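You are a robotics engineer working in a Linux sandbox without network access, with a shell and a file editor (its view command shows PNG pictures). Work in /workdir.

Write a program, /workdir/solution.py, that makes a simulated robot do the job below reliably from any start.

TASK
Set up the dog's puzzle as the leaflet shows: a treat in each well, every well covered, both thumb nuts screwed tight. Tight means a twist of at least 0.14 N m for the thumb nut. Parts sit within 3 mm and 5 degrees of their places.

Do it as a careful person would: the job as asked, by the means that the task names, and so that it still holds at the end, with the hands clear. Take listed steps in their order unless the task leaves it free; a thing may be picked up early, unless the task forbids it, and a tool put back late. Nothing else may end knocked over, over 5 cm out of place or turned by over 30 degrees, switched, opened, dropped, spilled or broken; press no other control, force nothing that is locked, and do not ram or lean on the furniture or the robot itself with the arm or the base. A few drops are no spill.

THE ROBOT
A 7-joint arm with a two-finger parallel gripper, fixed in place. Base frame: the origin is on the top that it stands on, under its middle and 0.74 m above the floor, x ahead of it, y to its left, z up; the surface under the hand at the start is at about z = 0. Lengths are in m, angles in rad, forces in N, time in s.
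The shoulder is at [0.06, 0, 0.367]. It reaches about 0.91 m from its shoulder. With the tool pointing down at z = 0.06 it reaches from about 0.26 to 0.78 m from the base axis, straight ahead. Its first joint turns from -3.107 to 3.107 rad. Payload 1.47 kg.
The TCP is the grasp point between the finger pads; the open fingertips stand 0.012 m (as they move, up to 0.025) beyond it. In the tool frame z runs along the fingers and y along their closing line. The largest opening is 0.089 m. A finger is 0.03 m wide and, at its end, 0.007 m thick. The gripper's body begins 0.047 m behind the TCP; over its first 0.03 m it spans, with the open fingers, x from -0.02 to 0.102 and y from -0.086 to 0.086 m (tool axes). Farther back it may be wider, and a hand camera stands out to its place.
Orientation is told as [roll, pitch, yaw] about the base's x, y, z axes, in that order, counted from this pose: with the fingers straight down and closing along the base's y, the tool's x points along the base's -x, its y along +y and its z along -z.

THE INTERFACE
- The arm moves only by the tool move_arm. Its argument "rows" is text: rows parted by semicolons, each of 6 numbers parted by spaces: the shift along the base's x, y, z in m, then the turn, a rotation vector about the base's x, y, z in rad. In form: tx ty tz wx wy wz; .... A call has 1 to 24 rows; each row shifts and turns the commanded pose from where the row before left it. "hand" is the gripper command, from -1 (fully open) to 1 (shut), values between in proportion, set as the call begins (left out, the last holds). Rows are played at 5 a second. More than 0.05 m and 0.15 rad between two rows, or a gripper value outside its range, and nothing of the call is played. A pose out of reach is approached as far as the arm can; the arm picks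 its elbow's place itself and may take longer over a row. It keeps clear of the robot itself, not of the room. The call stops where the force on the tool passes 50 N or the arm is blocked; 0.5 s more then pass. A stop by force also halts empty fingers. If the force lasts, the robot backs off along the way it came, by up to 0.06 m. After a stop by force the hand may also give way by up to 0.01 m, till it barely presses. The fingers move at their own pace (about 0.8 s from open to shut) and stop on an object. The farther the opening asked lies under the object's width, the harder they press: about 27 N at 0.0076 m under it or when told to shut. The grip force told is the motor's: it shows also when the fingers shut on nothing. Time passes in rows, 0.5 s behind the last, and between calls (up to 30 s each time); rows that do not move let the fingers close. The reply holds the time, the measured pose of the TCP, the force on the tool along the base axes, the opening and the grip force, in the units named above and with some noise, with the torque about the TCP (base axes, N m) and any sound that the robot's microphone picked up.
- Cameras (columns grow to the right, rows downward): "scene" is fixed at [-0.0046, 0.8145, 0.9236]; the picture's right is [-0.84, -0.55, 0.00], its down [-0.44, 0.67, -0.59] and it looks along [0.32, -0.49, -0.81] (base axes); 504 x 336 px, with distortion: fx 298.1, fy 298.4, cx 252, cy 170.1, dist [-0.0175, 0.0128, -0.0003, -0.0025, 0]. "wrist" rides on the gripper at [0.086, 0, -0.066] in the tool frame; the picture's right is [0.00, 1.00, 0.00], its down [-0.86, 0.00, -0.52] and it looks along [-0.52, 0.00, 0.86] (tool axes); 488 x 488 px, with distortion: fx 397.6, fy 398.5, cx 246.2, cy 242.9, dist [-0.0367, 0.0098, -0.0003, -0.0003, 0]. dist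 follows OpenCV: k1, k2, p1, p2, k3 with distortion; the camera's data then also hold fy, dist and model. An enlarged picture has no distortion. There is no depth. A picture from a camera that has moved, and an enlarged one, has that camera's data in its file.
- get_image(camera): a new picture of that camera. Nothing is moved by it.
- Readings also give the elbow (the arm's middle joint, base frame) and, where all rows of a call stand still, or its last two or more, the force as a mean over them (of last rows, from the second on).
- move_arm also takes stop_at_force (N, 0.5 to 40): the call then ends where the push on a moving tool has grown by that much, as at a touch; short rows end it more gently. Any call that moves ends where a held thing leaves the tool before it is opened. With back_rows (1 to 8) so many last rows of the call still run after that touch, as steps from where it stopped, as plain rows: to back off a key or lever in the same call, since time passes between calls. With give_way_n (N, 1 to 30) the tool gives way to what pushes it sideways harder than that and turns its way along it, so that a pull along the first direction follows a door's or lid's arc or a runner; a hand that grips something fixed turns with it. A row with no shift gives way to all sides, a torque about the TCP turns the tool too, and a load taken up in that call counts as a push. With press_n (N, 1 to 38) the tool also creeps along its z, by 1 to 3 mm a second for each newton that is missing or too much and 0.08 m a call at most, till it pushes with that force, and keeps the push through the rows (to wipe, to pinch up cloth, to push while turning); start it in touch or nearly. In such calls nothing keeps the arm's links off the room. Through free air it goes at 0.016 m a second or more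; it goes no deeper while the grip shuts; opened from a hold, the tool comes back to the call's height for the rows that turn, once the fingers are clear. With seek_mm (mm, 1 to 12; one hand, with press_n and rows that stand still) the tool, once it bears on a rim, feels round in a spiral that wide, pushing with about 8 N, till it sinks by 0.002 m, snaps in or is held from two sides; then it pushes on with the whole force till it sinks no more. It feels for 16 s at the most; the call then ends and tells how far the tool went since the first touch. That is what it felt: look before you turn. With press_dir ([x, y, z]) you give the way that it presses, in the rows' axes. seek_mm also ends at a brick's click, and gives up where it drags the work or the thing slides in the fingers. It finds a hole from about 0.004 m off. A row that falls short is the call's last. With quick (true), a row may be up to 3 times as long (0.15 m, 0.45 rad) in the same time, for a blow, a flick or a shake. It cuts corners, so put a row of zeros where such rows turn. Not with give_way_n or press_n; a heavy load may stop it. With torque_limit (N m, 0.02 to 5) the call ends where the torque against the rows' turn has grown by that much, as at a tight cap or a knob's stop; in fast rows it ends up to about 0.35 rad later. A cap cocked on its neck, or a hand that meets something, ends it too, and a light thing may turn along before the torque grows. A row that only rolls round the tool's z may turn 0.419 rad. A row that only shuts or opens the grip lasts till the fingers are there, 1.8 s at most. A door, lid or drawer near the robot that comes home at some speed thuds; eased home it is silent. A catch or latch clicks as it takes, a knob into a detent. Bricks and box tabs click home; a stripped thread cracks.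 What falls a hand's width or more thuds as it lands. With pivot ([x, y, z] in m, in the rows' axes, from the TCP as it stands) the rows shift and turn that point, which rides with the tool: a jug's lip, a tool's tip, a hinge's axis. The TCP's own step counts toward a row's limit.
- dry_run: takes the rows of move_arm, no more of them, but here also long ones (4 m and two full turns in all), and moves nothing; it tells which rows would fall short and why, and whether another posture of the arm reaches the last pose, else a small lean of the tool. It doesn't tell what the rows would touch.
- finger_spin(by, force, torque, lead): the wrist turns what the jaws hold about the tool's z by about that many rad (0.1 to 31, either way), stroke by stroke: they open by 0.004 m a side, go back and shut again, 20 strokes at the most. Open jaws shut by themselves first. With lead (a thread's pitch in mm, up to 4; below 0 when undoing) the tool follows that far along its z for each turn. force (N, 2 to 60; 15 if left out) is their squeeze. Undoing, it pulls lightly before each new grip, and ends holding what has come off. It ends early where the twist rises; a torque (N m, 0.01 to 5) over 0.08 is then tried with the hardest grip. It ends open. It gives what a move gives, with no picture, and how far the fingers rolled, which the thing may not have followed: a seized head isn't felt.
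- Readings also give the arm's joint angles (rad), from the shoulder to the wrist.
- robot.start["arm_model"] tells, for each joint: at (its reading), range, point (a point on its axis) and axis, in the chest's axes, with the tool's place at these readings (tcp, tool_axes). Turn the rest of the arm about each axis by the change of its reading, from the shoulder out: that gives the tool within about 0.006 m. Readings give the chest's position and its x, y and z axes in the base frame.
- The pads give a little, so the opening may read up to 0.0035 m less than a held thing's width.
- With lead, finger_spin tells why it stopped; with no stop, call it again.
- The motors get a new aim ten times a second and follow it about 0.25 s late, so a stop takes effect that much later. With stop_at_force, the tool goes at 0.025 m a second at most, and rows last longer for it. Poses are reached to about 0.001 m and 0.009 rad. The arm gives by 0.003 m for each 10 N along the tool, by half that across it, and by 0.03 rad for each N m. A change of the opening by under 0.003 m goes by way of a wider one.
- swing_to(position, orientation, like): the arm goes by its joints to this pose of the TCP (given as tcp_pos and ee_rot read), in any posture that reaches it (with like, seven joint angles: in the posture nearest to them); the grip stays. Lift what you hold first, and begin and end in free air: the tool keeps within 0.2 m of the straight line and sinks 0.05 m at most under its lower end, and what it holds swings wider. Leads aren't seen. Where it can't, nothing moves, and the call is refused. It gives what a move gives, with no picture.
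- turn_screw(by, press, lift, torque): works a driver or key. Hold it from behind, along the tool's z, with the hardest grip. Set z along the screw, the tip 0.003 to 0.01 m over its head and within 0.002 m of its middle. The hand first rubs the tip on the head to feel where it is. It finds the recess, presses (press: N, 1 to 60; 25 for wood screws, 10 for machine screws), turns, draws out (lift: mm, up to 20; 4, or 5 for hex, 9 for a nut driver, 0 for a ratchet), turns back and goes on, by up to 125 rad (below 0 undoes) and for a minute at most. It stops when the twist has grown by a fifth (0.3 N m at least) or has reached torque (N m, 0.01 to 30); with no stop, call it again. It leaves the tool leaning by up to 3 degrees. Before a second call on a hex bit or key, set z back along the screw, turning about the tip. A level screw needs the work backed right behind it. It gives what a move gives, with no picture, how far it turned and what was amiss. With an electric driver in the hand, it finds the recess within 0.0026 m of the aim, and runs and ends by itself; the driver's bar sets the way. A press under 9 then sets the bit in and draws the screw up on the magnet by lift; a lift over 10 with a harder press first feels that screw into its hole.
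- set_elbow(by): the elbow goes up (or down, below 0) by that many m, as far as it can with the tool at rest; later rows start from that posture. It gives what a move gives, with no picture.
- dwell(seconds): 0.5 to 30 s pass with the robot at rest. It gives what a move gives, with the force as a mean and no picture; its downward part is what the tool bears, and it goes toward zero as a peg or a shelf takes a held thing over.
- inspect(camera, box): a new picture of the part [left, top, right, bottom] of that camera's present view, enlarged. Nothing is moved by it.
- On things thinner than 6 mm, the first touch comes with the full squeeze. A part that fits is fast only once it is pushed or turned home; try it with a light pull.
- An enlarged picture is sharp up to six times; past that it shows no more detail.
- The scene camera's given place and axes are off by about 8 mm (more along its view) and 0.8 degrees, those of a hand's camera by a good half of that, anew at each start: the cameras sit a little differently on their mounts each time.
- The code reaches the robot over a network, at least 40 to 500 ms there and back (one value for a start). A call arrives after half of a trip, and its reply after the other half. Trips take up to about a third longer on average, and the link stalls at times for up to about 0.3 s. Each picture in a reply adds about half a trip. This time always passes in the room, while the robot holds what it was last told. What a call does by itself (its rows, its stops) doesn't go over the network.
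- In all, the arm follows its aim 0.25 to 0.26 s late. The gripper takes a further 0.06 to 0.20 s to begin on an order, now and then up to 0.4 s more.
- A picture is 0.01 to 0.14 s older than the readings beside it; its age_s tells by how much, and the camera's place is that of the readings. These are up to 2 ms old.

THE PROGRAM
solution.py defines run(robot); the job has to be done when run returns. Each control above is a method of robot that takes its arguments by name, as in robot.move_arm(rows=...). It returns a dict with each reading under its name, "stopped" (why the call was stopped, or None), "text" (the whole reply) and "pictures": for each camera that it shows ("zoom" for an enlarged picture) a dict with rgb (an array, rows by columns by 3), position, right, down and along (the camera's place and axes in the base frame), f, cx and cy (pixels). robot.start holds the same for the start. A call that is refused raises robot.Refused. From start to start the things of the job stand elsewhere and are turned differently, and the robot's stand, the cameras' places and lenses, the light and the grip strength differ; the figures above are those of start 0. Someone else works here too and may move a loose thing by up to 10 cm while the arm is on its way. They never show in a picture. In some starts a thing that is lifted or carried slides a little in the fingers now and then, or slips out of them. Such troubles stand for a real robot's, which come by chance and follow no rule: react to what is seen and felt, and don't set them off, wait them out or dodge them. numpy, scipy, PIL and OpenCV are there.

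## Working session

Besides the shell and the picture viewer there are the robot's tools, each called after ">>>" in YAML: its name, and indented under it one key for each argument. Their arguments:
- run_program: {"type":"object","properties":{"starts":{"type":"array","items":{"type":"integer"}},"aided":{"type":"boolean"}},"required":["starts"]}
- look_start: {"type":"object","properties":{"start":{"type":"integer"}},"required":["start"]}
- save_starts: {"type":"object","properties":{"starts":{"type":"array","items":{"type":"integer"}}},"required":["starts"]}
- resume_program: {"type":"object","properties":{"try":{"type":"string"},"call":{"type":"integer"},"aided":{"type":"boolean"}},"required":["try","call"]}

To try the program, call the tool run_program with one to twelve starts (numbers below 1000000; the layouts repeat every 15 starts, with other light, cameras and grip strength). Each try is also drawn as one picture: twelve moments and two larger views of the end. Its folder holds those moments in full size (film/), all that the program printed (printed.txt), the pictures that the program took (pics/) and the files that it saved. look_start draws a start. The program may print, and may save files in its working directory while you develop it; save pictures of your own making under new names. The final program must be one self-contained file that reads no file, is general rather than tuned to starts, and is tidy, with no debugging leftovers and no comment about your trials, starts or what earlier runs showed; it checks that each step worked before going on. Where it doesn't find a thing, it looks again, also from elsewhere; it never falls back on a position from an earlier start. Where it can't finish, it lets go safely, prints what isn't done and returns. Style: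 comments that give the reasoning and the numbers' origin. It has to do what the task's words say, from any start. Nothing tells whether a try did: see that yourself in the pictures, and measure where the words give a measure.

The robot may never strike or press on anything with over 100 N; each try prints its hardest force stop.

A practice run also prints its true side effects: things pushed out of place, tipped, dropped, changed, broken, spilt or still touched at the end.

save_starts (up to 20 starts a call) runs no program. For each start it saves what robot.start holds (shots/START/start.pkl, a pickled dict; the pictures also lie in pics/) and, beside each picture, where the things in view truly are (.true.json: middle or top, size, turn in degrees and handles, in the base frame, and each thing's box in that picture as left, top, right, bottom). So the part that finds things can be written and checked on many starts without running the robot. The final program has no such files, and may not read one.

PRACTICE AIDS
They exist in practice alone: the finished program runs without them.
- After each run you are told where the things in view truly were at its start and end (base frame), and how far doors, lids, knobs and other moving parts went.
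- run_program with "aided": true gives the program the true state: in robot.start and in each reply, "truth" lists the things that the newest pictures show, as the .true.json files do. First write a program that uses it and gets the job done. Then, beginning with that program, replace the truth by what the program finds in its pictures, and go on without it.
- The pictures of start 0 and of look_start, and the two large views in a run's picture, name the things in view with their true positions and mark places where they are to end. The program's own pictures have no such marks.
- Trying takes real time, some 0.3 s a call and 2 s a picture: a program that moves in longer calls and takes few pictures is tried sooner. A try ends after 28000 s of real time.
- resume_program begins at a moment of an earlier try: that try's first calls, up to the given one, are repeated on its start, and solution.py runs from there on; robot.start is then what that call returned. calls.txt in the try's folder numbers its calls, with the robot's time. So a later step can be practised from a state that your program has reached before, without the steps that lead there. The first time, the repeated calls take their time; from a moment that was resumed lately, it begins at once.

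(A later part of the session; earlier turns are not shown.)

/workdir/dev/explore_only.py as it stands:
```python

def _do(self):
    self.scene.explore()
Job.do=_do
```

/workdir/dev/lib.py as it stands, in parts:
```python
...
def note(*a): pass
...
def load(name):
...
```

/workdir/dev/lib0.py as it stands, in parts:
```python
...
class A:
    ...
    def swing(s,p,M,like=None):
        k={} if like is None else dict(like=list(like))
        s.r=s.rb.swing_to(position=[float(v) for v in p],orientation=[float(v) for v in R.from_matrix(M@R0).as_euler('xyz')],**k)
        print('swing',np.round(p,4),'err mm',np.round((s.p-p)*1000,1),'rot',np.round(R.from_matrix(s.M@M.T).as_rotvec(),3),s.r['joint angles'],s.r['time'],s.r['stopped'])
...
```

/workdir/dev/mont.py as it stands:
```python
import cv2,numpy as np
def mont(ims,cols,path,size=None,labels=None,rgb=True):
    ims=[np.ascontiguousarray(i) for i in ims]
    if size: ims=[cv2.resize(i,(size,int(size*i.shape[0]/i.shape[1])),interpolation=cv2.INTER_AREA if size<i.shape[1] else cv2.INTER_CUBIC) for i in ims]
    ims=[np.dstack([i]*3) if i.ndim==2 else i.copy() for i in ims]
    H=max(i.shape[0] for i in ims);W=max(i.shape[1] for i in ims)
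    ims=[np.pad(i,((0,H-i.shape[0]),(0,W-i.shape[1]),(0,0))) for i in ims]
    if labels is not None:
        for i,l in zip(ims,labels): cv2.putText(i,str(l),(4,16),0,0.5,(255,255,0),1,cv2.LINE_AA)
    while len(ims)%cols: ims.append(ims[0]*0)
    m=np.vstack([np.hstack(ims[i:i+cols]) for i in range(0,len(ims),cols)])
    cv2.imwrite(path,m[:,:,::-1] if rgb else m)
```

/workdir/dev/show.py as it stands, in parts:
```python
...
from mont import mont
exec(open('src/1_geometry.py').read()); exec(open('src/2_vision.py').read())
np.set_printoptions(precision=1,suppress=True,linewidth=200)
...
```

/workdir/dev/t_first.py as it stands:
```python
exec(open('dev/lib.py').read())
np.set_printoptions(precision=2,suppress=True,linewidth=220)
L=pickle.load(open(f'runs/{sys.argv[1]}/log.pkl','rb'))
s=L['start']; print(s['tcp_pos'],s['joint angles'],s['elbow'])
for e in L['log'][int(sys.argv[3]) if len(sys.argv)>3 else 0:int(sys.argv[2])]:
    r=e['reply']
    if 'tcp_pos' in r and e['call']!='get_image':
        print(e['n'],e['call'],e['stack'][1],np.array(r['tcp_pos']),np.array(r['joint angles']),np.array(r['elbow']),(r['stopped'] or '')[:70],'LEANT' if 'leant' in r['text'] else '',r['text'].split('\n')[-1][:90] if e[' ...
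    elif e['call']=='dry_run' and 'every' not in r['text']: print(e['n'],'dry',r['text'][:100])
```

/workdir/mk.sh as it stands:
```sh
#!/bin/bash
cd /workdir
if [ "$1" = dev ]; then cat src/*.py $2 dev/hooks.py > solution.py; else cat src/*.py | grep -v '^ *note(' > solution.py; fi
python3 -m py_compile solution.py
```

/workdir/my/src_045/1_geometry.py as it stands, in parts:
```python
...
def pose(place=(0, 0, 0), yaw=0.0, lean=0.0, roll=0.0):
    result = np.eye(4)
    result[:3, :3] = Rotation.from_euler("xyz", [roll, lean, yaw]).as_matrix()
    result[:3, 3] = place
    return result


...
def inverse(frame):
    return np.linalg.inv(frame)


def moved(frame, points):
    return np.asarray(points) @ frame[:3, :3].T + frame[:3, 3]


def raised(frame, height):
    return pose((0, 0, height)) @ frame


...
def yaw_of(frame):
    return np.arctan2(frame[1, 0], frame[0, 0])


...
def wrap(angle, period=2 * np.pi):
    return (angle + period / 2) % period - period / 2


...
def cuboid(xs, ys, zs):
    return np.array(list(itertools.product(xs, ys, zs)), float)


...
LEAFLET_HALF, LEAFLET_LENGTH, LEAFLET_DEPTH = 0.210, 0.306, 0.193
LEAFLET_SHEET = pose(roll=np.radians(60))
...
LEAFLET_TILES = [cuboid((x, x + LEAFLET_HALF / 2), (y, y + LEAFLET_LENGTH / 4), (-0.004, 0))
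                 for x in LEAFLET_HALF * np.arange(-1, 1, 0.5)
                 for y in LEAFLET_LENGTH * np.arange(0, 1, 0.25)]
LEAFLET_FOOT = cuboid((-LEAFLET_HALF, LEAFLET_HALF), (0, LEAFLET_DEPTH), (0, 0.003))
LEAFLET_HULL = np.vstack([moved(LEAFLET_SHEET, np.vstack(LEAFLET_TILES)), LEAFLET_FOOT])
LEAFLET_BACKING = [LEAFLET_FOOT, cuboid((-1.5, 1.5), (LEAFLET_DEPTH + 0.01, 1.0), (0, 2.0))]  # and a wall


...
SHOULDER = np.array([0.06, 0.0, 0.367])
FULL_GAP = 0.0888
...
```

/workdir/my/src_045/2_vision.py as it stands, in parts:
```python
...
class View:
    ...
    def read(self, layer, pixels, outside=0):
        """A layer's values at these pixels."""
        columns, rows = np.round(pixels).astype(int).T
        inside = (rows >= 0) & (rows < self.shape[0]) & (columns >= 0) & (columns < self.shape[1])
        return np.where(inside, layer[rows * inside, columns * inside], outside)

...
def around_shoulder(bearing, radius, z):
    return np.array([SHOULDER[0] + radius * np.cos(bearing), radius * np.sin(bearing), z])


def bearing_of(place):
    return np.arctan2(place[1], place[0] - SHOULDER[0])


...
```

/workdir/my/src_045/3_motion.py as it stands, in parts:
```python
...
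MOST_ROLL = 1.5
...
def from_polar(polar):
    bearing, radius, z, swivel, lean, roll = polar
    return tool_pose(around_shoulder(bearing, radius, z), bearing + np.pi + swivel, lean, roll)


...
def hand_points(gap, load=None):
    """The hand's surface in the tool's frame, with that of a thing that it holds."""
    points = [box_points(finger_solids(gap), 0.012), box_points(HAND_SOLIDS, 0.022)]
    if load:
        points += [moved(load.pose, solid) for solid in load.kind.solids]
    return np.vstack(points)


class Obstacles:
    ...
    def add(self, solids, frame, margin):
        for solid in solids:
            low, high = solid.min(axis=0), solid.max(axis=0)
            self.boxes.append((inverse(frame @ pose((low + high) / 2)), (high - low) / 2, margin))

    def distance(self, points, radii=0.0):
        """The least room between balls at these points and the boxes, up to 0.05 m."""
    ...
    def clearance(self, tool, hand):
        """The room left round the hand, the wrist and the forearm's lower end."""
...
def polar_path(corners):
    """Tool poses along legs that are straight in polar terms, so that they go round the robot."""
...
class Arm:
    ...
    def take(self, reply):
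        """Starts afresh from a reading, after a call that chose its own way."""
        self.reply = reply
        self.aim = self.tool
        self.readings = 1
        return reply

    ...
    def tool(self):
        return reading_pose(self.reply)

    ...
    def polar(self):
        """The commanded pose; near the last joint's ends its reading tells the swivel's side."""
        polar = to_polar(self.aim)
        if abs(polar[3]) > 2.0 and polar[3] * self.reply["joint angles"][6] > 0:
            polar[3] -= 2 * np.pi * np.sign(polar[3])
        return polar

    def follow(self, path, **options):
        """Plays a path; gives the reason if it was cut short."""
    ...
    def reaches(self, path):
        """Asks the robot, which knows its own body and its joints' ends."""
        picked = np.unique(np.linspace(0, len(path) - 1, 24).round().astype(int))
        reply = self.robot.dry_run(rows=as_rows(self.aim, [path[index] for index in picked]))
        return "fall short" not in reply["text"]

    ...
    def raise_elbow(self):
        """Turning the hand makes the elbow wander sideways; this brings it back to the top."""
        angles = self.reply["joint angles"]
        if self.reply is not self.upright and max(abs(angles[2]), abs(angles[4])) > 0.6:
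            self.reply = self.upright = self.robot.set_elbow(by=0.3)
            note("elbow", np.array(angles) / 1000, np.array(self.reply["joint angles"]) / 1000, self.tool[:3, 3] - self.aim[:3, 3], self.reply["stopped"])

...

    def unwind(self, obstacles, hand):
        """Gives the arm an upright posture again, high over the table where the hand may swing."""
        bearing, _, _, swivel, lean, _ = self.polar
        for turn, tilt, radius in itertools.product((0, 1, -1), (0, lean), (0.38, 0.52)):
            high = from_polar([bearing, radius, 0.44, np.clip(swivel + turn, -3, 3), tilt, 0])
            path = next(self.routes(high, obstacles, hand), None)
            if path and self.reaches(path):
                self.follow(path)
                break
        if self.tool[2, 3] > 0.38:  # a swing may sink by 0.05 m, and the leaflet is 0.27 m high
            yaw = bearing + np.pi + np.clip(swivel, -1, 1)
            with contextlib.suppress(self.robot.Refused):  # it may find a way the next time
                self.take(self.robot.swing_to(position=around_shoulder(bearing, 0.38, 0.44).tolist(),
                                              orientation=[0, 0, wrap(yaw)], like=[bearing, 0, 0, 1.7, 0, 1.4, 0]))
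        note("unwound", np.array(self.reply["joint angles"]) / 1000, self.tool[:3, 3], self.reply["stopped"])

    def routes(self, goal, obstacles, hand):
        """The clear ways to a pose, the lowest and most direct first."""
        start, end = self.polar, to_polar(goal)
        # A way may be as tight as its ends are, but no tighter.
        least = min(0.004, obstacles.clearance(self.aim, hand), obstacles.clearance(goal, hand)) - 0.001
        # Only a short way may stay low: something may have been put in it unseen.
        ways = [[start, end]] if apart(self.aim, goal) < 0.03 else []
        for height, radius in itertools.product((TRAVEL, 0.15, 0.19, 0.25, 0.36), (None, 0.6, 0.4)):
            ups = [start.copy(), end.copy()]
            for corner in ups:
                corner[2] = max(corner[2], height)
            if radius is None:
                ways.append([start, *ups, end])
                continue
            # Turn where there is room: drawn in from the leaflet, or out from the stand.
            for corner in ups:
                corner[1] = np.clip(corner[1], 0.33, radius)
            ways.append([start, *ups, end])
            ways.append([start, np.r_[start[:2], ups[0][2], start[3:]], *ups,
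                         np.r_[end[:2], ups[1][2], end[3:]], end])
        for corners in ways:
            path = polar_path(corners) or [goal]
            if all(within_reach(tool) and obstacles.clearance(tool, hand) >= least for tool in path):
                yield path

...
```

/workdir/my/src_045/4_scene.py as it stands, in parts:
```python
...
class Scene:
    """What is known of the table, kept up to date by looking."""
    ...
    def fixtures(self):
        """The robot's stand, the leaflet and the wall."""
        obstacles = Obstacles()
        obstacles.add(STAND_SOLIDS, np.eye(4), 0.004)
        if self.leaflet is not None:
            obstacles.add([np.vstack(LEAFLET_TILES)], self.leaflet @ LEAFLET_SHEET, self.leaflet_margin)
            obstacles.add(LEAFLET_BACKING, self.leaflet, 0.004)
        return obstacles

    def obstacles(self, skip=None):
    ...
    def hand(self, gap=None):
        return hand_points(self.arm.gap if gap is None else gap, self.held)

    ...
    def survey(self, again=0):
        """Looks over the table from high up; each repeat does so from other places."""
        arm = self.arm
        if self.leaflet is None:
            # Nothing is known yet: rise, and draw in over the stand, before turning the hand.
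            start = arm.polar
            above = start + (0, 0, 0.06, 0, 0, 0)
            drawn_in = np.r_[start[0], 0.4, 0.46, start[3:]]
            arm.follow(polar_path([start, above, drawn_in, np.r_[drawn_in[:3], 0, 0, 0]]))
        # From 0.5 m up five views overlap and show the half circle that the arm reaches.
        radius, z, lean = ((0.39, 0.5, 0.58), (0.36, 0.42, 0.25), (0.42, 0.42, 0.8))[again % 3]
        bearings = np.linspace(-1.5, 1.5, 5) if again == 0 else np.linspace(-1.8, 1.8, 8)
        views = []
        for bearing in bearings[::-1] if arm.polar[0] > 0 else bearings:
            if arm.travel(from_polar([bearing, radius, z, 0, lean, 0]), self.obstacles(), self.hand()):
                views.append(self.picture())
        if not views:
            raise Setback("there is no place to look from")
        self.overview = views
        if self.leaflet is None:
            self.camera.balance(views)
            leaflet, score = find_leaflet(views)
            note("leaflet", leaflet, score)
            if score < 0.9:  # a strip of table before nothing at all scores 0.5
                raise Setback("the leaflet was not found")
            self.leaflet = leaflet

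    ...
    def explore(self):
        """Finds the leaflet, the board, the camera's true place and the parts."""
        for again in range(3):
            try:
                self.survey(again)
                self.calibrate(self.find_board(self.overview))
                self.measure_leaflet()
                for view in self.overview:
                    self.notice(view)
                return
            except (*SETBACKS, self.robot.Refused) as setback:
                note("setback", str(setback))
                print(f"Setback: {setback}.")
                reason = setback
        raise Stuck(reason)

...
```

```bash
cd /workdir && cat > dev/t_walls.py <<'EOF'
exec(open('dev/lib.py').read())
import os
np.set_printoptions(precision=2,suppress=True,linewidth=220)
rows=[]
for r in sys.argv[1:]:
  for d in sorted(glob.glob(f'runs/{r}*')):
    if not os.path.exists(d+'/log.pkl'): continue
    try: L=pickle.load(open(d+'/log.pkl','rb'))
    except Exception: continue
    lf=[x[2] for x in L['notes'] if x[1].startswith('leaflet')]
    bd=[x[2] for x in L['notes'] if x[1]=='board']
    if not lf or not bd: continue
    n=int(d.split('start')[1]); lf=lf[-1]
    s=moved(inverse(lf),SHOULDER)
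    J=np.array([e['reply']['joint angles'] for e in L['log'] if 'joint angles' in e['reply']])
    rows.append((n%15,n,wrap(yaw_of(lf)+np.pi/2),LEAFLET_DEPTH+0.01-s[1],bearing_of(lf[:3,3]),bearing_of(bd[-1][:3,3]),np.array(L['start']['joint angles'][:3]),sum(e['call']=='swing_to' for e in L['log']),np.mean(np.abs(J[:,2])>2)))
    del L
for r in sorted(rows,key=lambda r:r[:2]): print('%2d %3d normal %.2f dist %.3f leaflet %.2f board %.2f'%r[:6],r[6],'swings',r[7],'mirrored %.2f'%r[8])
EOF
python3 dev/t_walls.py 029 030 034 040; python3 dev/t_first.py 034_start202 40
```

```text
 0 105 normal -0.00 dist 0.666 leaflet 0.68 board 0.90 [ 1.47 -0.63 -1.3 ] swings 1 mirrored 0.00
 0 210 normal -0.00 dist 0.667 leaflet 0.68 board 0.89 [1.29 0.13 0.1 ] swings 1 mirrored 0.00
 0 300 normal -0.00 dist 0.668 leaflet 0.68 board 0.91 [ 1.06 -0.17  0.11] swings 0 mirrored 0.00
 1 106 normal 0.79 dist 0.614 leaflet 0.13 board -0.55 [-0.75 -0.1   0.1 ] swings 0 mirrored 0.05
 1 211 normal 0.81 dist 0.611 leaflet 0.13 board -0.51 [-0.38 -0.08 -0.2 ] swings 0 mirrored 0.00
 1 301 normal 0.79 dist 0.614 leaflet 0.13 board -0.54 [-0.94 -0.04  0.03] swings 1 mirrored 0.05
 2 107 normal 0.78 dist 0.641 leaflet 0.26 board -0.11 [-1.04 -0.47  0.08] swings 0 mirrored 0.08
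 2 302 normal 0.78 dist 0.642 leaflet 0.26 board -0.10 [-1.07 -0.1   0.05] swings 1 mirrored 0.05
 3 108 normal 0.79 dist 0.587 leaflet 0.11 board -0.38 [-1.05  0.    0.01] swings 0 mirrored 0.00
 3 303 normal 0.79 dist 0.586 leaflet 0.11 board -0.37 [-0.79 -0.15  0.13] swings 0 mirrored 0.00
 4 109 normal -0.79 dist 0.624 leaflet -0.08 board 0.30 [ 1.39 -0.57 -1.24] swings 0 mirrored 0.15
 4 304 normal -0.79 dist 0.623 leaflet -0.08 board 0.33 [-1.86 -0.9   1.26] swings 1 mirrored 0.00
 5 110 normal 0.00 dist 0.671 leaflet -0.49 board -1.04 [-1.41  0.6   1.69] swings 2 mirrored 0.07
 5 200 normal 0.01 dist 0.670 leaflet -0.49 board -1.02 [-0.89  0.11  0.35] swings 2 mirrored 0.00
 5 305 normal -0.00 dist 0.671 leaflet -0.49 board -1.01 [-0.73  0.04 -0.04] swings 2 mirrored 0.00
 6 111 normal 0.77 dist 0.684 leaflet 0.28 board -0.48 [-0.89 -0.5   0.09] swings 1 mirrored 0.25
 6 201 normal 0.77 dist 0.683 leaflet 0.28 board -0.47 [ 1.51 -0.53 -1.26] swings 0 mirrored 0.13
 6 306 normal 0.77 dist 0.682 leaflet 0.28 board -0.47 [ 1.16 -0.51 -0.75] swings 0 mirrored 0.00
 7 112 normal 0.78 dist 0.644 leaflet 0.16 board -0.29 [-0.89 -0.3   0.09] swings 0 mirrored 0.00
 7 202 normal 0.78 dist 0.644 leaflet 0.16 board -0.31 [-1.67 -0.91  1.26] swings 1 mirrored 0.00
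 7 307 normal 0.78 dist 0.644 leaflet 0.16 board -0.28 [ 1.48 -0.71 -1.13] swings 0 mirrored 0.00
 8 203 normal -0.00 dist 0.670 leaflet -0.49 board -0.81 [-0.85 -0.13  0.38] swings 3 mirrored 0.13
 8 308 normal 0.00 dist 0.671 leaflet -0.49 board -0.81 [-1.76 -0.94  1.19] swings 3 mirrored 0.00
 9 204 normal 0.00 dist 0.671 leaflet -0.58 board -1.01 [-0.59 -0.17  0.18] swings 0 mirrored 0.00
 9 309 normal 0.00 dist 0.672 leaflet -0.58 board -1.01 [ 1.38 -0.73 -1.3 ] swings 0 mirrored 0.00
10 100 normal 1.57 dist 0.731 leaflet 1.22 board 0.83 [ 1.66 -0.59 -1.14] swings 0 mirrored 0.01
10 205 normal 1.57 dist 0.732 leaflet 1.23 board 0.85 [ 0.84 -0.04  0.09] swings 0 mirrored 0.94
10 310 normal 1.57 dist 0.732 leaflet 1.23 board 0.84 [ 1.74 -0.68 -1.53] swings 0 mirrored 0.14
11 101 normal 1.54 dist 0.723 leaflet 1.02 board 0.75 [ 0.63 -0.12  0.1 ] swings 0 mirrored 0.18
11 206 normal 1.54 dist 0.722 leaflet 1.02 board 0.75 [ 0.83 -0.51  0.11] swings 0 mirrored 0.04
11 311 normal 1.54 dist 0.723 leaflet 1.02 board 0.74 [ 0.66 -0.06  0.11] swings 0 mirrored 0.01
12 102 normal 0.80 dist 0.536 leaflet -0.03 board -0.36 [ 0.99 -0.6  -0.4 ] swings 1 mirrored 0.02
12 207 normal 0.80 dist 0.535 leaflet -0.03 board -0.36 [-0.41  0.07 -0.04] swings 1 mirrored 0.25
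13 103 normal 1.64 dist 0.641 leaflet 1.08 board 0.70 [1.18 0.09 0.11] swings 0 mirrored 0.11
13 208 normal 1.63 dist 0.641 leaflet 1.08 board 0.71 [ 1.25 -0.38 -0.81] swings 0 mirrored 0.00
14 104 normal -0.03 dist 0.669 leaflet -0.45 board -0.91 [-1.64 -0.12  0.07] swings 1 mirrored 0.00
14 209 normal -0.03 dist 0.668 leaflet -0.45 board -0.92 [-1.66 -0.1   0.04] swings 1 mirrored 0.00
[0.4597, -0.0545, 0.2865] [-1.67, -0.913, 1.265, 2.276, 0.883, 1.354, 2.309] [0.1325, 0.2166, 0.559]
1 move_arm survey [ 0.46 -0.05  0.46] [-1.39 -0.54  0.94  1.91  0.42  1.58  1.3 ] [0.08 0.13 0.63]   
2 move_arm survey [ 0.46 -0.05  0.46] [-0.99 -0.36  0.7   1.92  0.23  1.5  -0.21] [0.05 0.07 0.66]   
3 set_elbow travel [ 0.46 -0.05  0.46] [-0.78 -0.31  0.53  1.92  0.16  1.49 -0.15] [0.04 0.05 0.66]   chest axes: [[1.0, 0.0, 0.0], [0.0, 1.0, 0.0], [0.0, 0.0, 1.0]]
5 move_arm travel [ 0.09 -0.39  0.5 ] [-1.55 -0.73  0.03  2.39  0.04  0.9  -0.04] [0.06 0.16 0.62]   
8 move_arm travel [ 0.35 -0.27  0.5 ] [-1.37 -0.82  0.41  2.37  0.51  1.   -0.4 ] [0.04 0.18 0.6 ]   
11 move_arm travel [ 0.45 -0.    0.5 ] [-1.32 -1.17  0.65  2.31  1.04  1.46 -0.79] [0.03 0.25 0.52]   
13 set_elbow travel [ 0.45 -0.    0.5 ] [-1.32 -1.17  0.65  2.31  1.04  1.46 -0.79] [0.03 0.25 0.52]   chest axes: [[1.0, 0.0, 0.0], [0.0, 1.0, 0.0], [0.0, 0.0, 1.0]]
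15 move_arm travel [0.34 0.27 0.5 ] [-1.17 -1.57  0.53  2.26  1.39  2.06 -0.98] [-0.03  0.28  0.41]   
17 set_elbow travel [0.34 0.27 0.5 ] [-1.16 -1.57  0.53  2.26  1.39  2.06 -0.98] [-0.03  0.28  0.41]   chest axes: [[1.0, 0.0, 0.0], [0.0, 1.0, 0.0], [0.0, 0.0, 1.0]]
19 move_arm unwind [0.34 0.26 0.44] [-1.29 -1.45  0.76  1.92  1.09  2.26 -1.04] [0.01 0.28 0.44]   
20 swing_to travel [0.34 0.26 0.44] [ 0.74 -0.33  0.01  2.05  0.    1.42  0.  ] [ 0.03 -0.03  0.66]   
22 move_arm travel [0.09 0.39 0.5 ] [ 1.17 -0.76  0.23  2.39  0.28  0.93 -0.22] [-0.02 -0.15  0.61]   
25 move_arm travel [ 0.41 -0.11  0.37] [-0.1  -0.79 -0.2   2.76 -0.26  0.62  0.18] [-0.11  0.01  0.61]   
26 move_arm travel [ 0.41 -0.11  0.37] [-0.11 -0.79 -0.2   2.77 -0.26  0.62  0.19] [-0.11  0.01  0.61]   
29 move_arm travel [ 0.45 -0.13  0.23] [-0.65 -0.    0.45  2.33 -0.35  0.95  2.13] [ 0.11 -0.01  0.66]   
32 move_arm travel [ 0.46 -0.14  0.14] [-0.76  0.21  0.41  2.43 -0.18  0.52  1.  ] [ 0.15 -0.06  0.64]   
35 move_arm travel [ 0.45 -0.12  0.19] [-0.67 -0.11  0.39  2.71  0.15  0.23 -0.11] [0.09 0.   0.67]   
38 move_arm travel [ 0.46 -0.12  0.14] [-0.62  0.16  0.3   2.51  0.08  0.42 -1.  ] [ 0.15 -0.04  0.65]   
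```

```bash
cd /workdir && grep -n "def find_leaflet" -A48 src/2_vision.py; grep -n "def table_top" -A14 src/2_vision.py;  grep -n "def balance" -A14 src/2_vision.py
```

```text
451:def find_leaflet(views):
452-    """The leaflet's pose: where a printed sheet stands behind a strip of bare table."""
453-    across = np.linspace(-0.195, 0.195, 9)
454-    up = np.linspace(0.015, 0.29, 6)
455-    sheet = moved(LEAFLET_SHEET, [(x, y, 0) for x in across for y in up])
456-    beside = moved(LEAFLET_SHEET, [(side * 0.232, y, 0) for side in (-1, 1) for y in up])
457-    before = np.array([(x, -0.018, 0) for x in np.linspace(-0.22, 0.22, 13)])
458-    layers = [[cv2.GaussianBlur(((2.0 * mask - 1) * ~view.fingers()).astype(np.float32), (0, 0), 3)
459-               for mask in (*paper_and_print(view), view.table)] for view in views]
460-
461-    def scores(trials, printed=1):
462-        x, y, yaw = (column[:, None] for column in trials.T)
463-        total = np.zeros(len(trials))
464-        for points, layer, sign in ((sheet, 0, 0.5), (sheet, 1, printed), (beside, 0, -1), (before, 2, 1.5)):
465-            placed = np.stack([x + np.cos(yaw) * points[:, 0] - np.sin(yaw) * points[:, 1],
466-                               y + np.sin(yaw) * points[:, 0] + np.cos(yaw) * points[:, 1],
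467-                               0 * x + points[:, 2]], axis=-1).reshape(-1, 3)
468-            for view, both in zip(views, layers):
469-                votes = view.read(both[layer], view.project(placed))
470-                total += sign * votes.reshape(len(trials), -1).sum(axis=1)
471-        return total
472-
473-    # It stands within the arm's reach and faces the robot, give or take 50 degrees.
474-    trials = np.array([(*around_shoulder(bearing, radius, 0)[:2], bearing - np.pi / 2 + facing)
475-                       for radius in np.arange(0.3, 0.85, 0.03)
476-                       for bearing in np.arange(-1.9, 1.9, 0.045 / radius)
477-                       for facing in np.arange(-0.9, 0.91, 0.15)])
478-    trials = trials[np.argsort(-scores(trials))[:25]]
479-    for step in (0.016, 0.008, 0.008, 0.004, 0.002):
480-        moves = cuboid(*[(-1, 0, 1)] * 3) * (step, step, 4 * step)
481-        trials = (trials[:, None] + moves).reshape(-1, 3)
482-        # The print tells which thing it is, but only the paper's outline just where it stands.
483-        trials = trials[np.argsort(-scores(trials, printed=step > 0.01))[:25]]
484-    x, y, yaw = trials[0]
485-    return pose((x, y, 0), yaw), scores(trials[:1])[0] / len(sheet)
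486-
487-
488-def table_value(view):
489-    return np.median(view.value[view.table]) if view.table.any() else np.inf
490-
491-
492-def around_shoulder(bearing, radius, z):
493-    return np.array([SHOULDER[0] + radius * np.cos(bearing), radius * np.sin(bearing), z])
494-
495-
496-def bearing_of(place):
497-    return np.arctan2(place[1], place[0] - SHOULDER[0])
498-
499-
115:    def table_top(self):
116-        """The table with whatever stands on it: the hull of its green."""
117-        green = cv2.erode(self.table.astype(np.uint8), np.ones((5, 5), np.uint8))
118-        _, labels, stats, _ = cv2.connectedComponentsWithStats(green)
119-        areas = stats[1:, cv2.CC_STAT_AREA]
120-        mask = np.zeros(self.shape, np.uint8)
121-        if len(areas) and areas.max() > 500:
122-            large = np.isin(labels, 1 + np.flatnonzero(areas > 0.05 * areas.max()))
123-            cv2.fillConvexPoly(mask, cv2.convexHull(cv2.findNonZero(large.astype(np.uint8))), 1)
124-        return grown(mask, 4)
125-
126-
127-def grown(mask, by):
128-    kernel = cv2.getStructuringElement(cv2.MORPH_ELLIPSE, (2 * by + 1, 2 * by + 1))
129-    return cv2.dilate(mask.astype(np.uint8), kernel) > 0
14:    def balance(self, views):
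15-        """Takes out the colour cast, by the table that fills much of these views."""
16-        pixels = np.vstack([view.rgb[::4, ::4].reshape(-1, 3) for view in views]).astype(float)
17-        red, green, blue = pixels.T
18-        table = pixels[(green > 0.545 * (red + blue)) & (green > 0.98 * red) & (green > 50)]
19-        if len(table):
20-            colour = np.median(table, axis=0)
21-            self.gains = TABLE_GREEN / colour * colour[1]
22-        for view in views:
23-            view.develop()
24-
25-
26-def reading_pose(reply):
27-    roll, pitch, yaw = reply["ee_rot"]
28-    return tool_pose(reply["tcp_pos"], yaw, pitch, roll)
```

```bash
cd /workdir && python3 - <<'EOF'
import re
def sub(path, old, new):
    s=open(path).read(); assert s.count(old)==1,(path,old[:50],s.count(old)); open(path,'w').write(s.replace(old,new))

sub('src/1_geometry.py','''LEAFLET_BACKING = [LEAFLET_FOOT, cuboid((-1.5, 1.5), (LEAFLET_DEPTH + 0.01, 1.0), (0, 2.0))]  # and a wall
''','''# Behind it is a wall, with shelves 0.125 m deep whose brackets begin 0.62 m over the table.
WALL = LEAFLET_DEPTH + 0.01
WALL_SOLIDS = [cuboid((-1.5, 1.5), (WALL, 1.0), (0, 2.0)), cuboid((-1.5, 1.5), (WALL - 0.14, WALL), (0.61, 2.0))]
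''')

s=open('src/3_motion.py').read()
a=s.index('    def unwind(self, obstacles, hand):'); b=s.index('    def routes(self, goal, obstacles, hand):')
s=s[:a]+'''    def swing(self, bearing, radius, z, swivel):
        """Goes by the joints to a pose with the hand straight down, in the plain upright posture."""
        with contextlib.suppress(self.robot.Refused):  # it may find a way the next time
            self.take(self.robot.swing_to(position=around_shoulder(bearing, radius, z).tolist(),
                                          orientation=[0, 0, wrap(bearing + np.pi + swivel)],
                                          like=[bearing, 0, 0, 1.7, 0, 1.4, 0]))

    def get_ready(self):
        """Turns the camera outward and the elbow up, by a way that is clear wherever the wall is."""
        start = self.polar
        # Here the hand is over the leaflet, the wrist under the shelves, and the upper arm so
        # nearly upright that the elbow passes the mast.
        radius, z, bearing = 0.39, 0.28, max(0, start[0])
        self.follow(polar_path([start, np.r_[start[0], radius, z, start[3:]], np.r_[bearing, radius, z, 0, 0, 0]]))
        self.raise_elbow()
        # An upper arm that is rolled round leaves the first joint half its way; here it unrolls on the spot.
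        if abs(self.reply["joint angles"][2]) > MOST_ROLL:
            self.swing(bearing, radius, z, 0)
        self.follow(polar_path([self.polar, np.r_[bearing, radius, z + 0.03, 0, 0.3, 0]]))
        note("ready", np.array(self.reply["joint angles"]) / 1000, self.tool[:3, 3], self.reply["stopped"])

    def unwind(self, obstacles, hand):
        """Gives the arm an upright posture again, high over the table and far from the wall."""
        def roomy(tool):  # a swing may sink by 0.05 m and stray by 0.2 m, with the wrist level with the shelves
            return tool[2, 3] > 0.38 and obstacles.distance(raised(tool, 0.247)[None, :3, 3], 0.28) > 0

        now, _, _, swivel, lean, _ = self.polar
        bearings = sorted(np.linspace(-1.5, 1.5, 13), key=lambda bearing: abs(bearing - now))
        for bearing, turn, tilt, radius in itertools.product(bearings, (0, 1, -1), (0, lean), (0.38, 0.52)):
            high = from_polar([bearing, radius, 0.44, np.clip(swivel + turn, -3, 3), tilt, 0])
            path = roomy(high) and next(self.routes(high, obstacles, hand), None)
            if path and self.reaches(path):
                self.follow(path)
                break
        if roomy(self.tool):
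            self.swing(bearing_of(self.tool[:3, 3]), 0.38, 0.44, np.clip(swivel, -1, 1))
        note("unwound", np.array(self.reply["joint angles"]) / 1000, self.tool[:3, 3], self.reply["stopped"])

'''+s[b:]
open('src/3_motion.py','w').write(s)

sub('src/4_scene.py','''        if self.leaflet is not None:
            obstacles.add([np.vstack(LEAFLET_TILES)], self.leaflet @ LEAFLET_SHEET, self.leaflet_margin)
            obstacles.add(LEAFLET_BACKING, self.leaflet, 0.004)
        return obstacles
''','''        if self.leaflet is None:  # it may be on any side, as near as leaves the hand room before it
            for bearing in np.arange(12) * np.pi / 6:
                obstacles.add(WALL_SOLIDS, pose(around_shoulder(bearing, 0.32, 0), bearing - np.pi / 2), 0.0)
        else:
            obstacles.add([np.vstack(LEAFLET_TILES)], self.leaflet @ LEAFLET_SHEET, self.leaflet_margin)
            obstacles.add([LEAFLET_FOOT, *WALL_SOLIDS], self.leaflet, 0.004)
        return obstacles
''')
sub('src/4_scene.py','''        if self.leaflet is None:
            # Nothing is known yet: rise, and draw in over the stand, before turning the hand.
            start = arm.polar
            above = start + (0, 0, 0.06, 0, 0, 0)
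            drawn_in = np.r_[start[0], 0.4, 0.46, start[3:]]
            arm.follow(polar_path([start, above, drawn_in, np.r_[drawn_in[:3], 0, 0, 0]]))
        # From 0.5 m up five views overlap and show the half circle that the arm reaches.
        radius, z, lean = ((0.39, 0.5, 0.58), (0.36, 0.42, 0.25), (0.42, 0.42, 0.8))[again % 3]
        bearings = np.linspace(-1.5, 1.5, 5) if again == 0 else np.linspace(-1.8, 1.8, 8)
        views = []
        for bearing in bearings[::-1] if arm.polar[0] > 0 else bearings:
''','''        if self.leaflet is None:
            arm.get_ready()
        # From 0.46 m up five views overlap and show the half circle that the arm reaches.
        radius, z, lean = ((0.40, 0.46, 0.58), (0.36, 0.42, 0.25), (0.42, 0.42, 0.8))[again % 3]
        views = []
        # From left to right: the other way, the elbow would be caught at the mast early on.
        for bearing in np.linspace(1.5, -1.5, 5) if again == 0 else np.linspace(1.8, -1.8, 8):
''')
sub('src/4_scene.py','''        for again in range(3):
            try:
                self.survey(again)''','''        for again in range(6):
            try:
                self.survey(again)''')
EOF
grep -n LEAFLET_BACKING -r src dev | head
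cat > dev/t_ring.py <<'EOF'
exec(open('dev/lib.py').read())
np.set_printoptions(precision=3,suppress=True)
sc=Scene.__new__(Scene); sc.leaflet=None
ob=sc.fixtures(); hand=hand_points(FULL_GAP)
def cl(corners): return min(ob.clearance(t,hand) for t in polar_path([np.array(c,float) for c in corners]))
print('ring',cl([[-1.6,0.39,0.28,-1.5,0,0],[0,0.39,0.28,0,0,0]]),cl([[0,0.39,0.28,3.1,0,0],[0,0.39,0.28,0,0,0]]),cl([[0,0.39,0.28,0,0,0],[0,0.39,0.31,0,0.3,0]]))
for r,z,l in ((0.40, 0.46, 0.58), (0.36, 0.42, 0.25), (0.42, 0.42, 0.8)):
    print([round(cl([[b,0.39,0.31,0,0.3,0],[1.5,r,z,0,l,0]]),3) for b in (0,0.5,1,1.5)],cl([[1.5,r,z,0,l,0],[-1.8,r,z,0,l,0]]),cl([[1.8,r,z,0,l,0],[1.5,r,z,0,l,0]]), cl([[-1.5,r,z,0,l,0],[-1.5,0.39,0.28,0,l,0],[0,0.39,0.28,0,0,0]]))
EOF
python3 dev/t_ring.py
```

```text
dev/t_leaflet.py:25:            m=v.paint(LEAFLET_TILES,T@LEAFLET_SHEET,10)|v.paint(LEAFLET_BACKING[:1],T,10)
ring 0.007999999999999723 0.007999999999999834 0.003279155575492916
[np.float64(0.013), np.float64(0.013), np.float64(0.013), np.float64(0.013)] 0.012705000000362676 0.012705000000362787 0.007999999999999834
[np.float64(0.02), np.float64(0.02), np.float64(0.02), np.float64(0.02)] 0.019784918201970654 0.019863365537805287 0.007999999999999834
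[np.float64(0.032), np.float64(0.033), np.float64(0.034), np.float64(0.036)] 0.05 0.0324657838399911 0.007999999999999834
```

```bash
cd /workdir && ./mk.sh dev dev/explore_only.py
```

```text
(no output)
```

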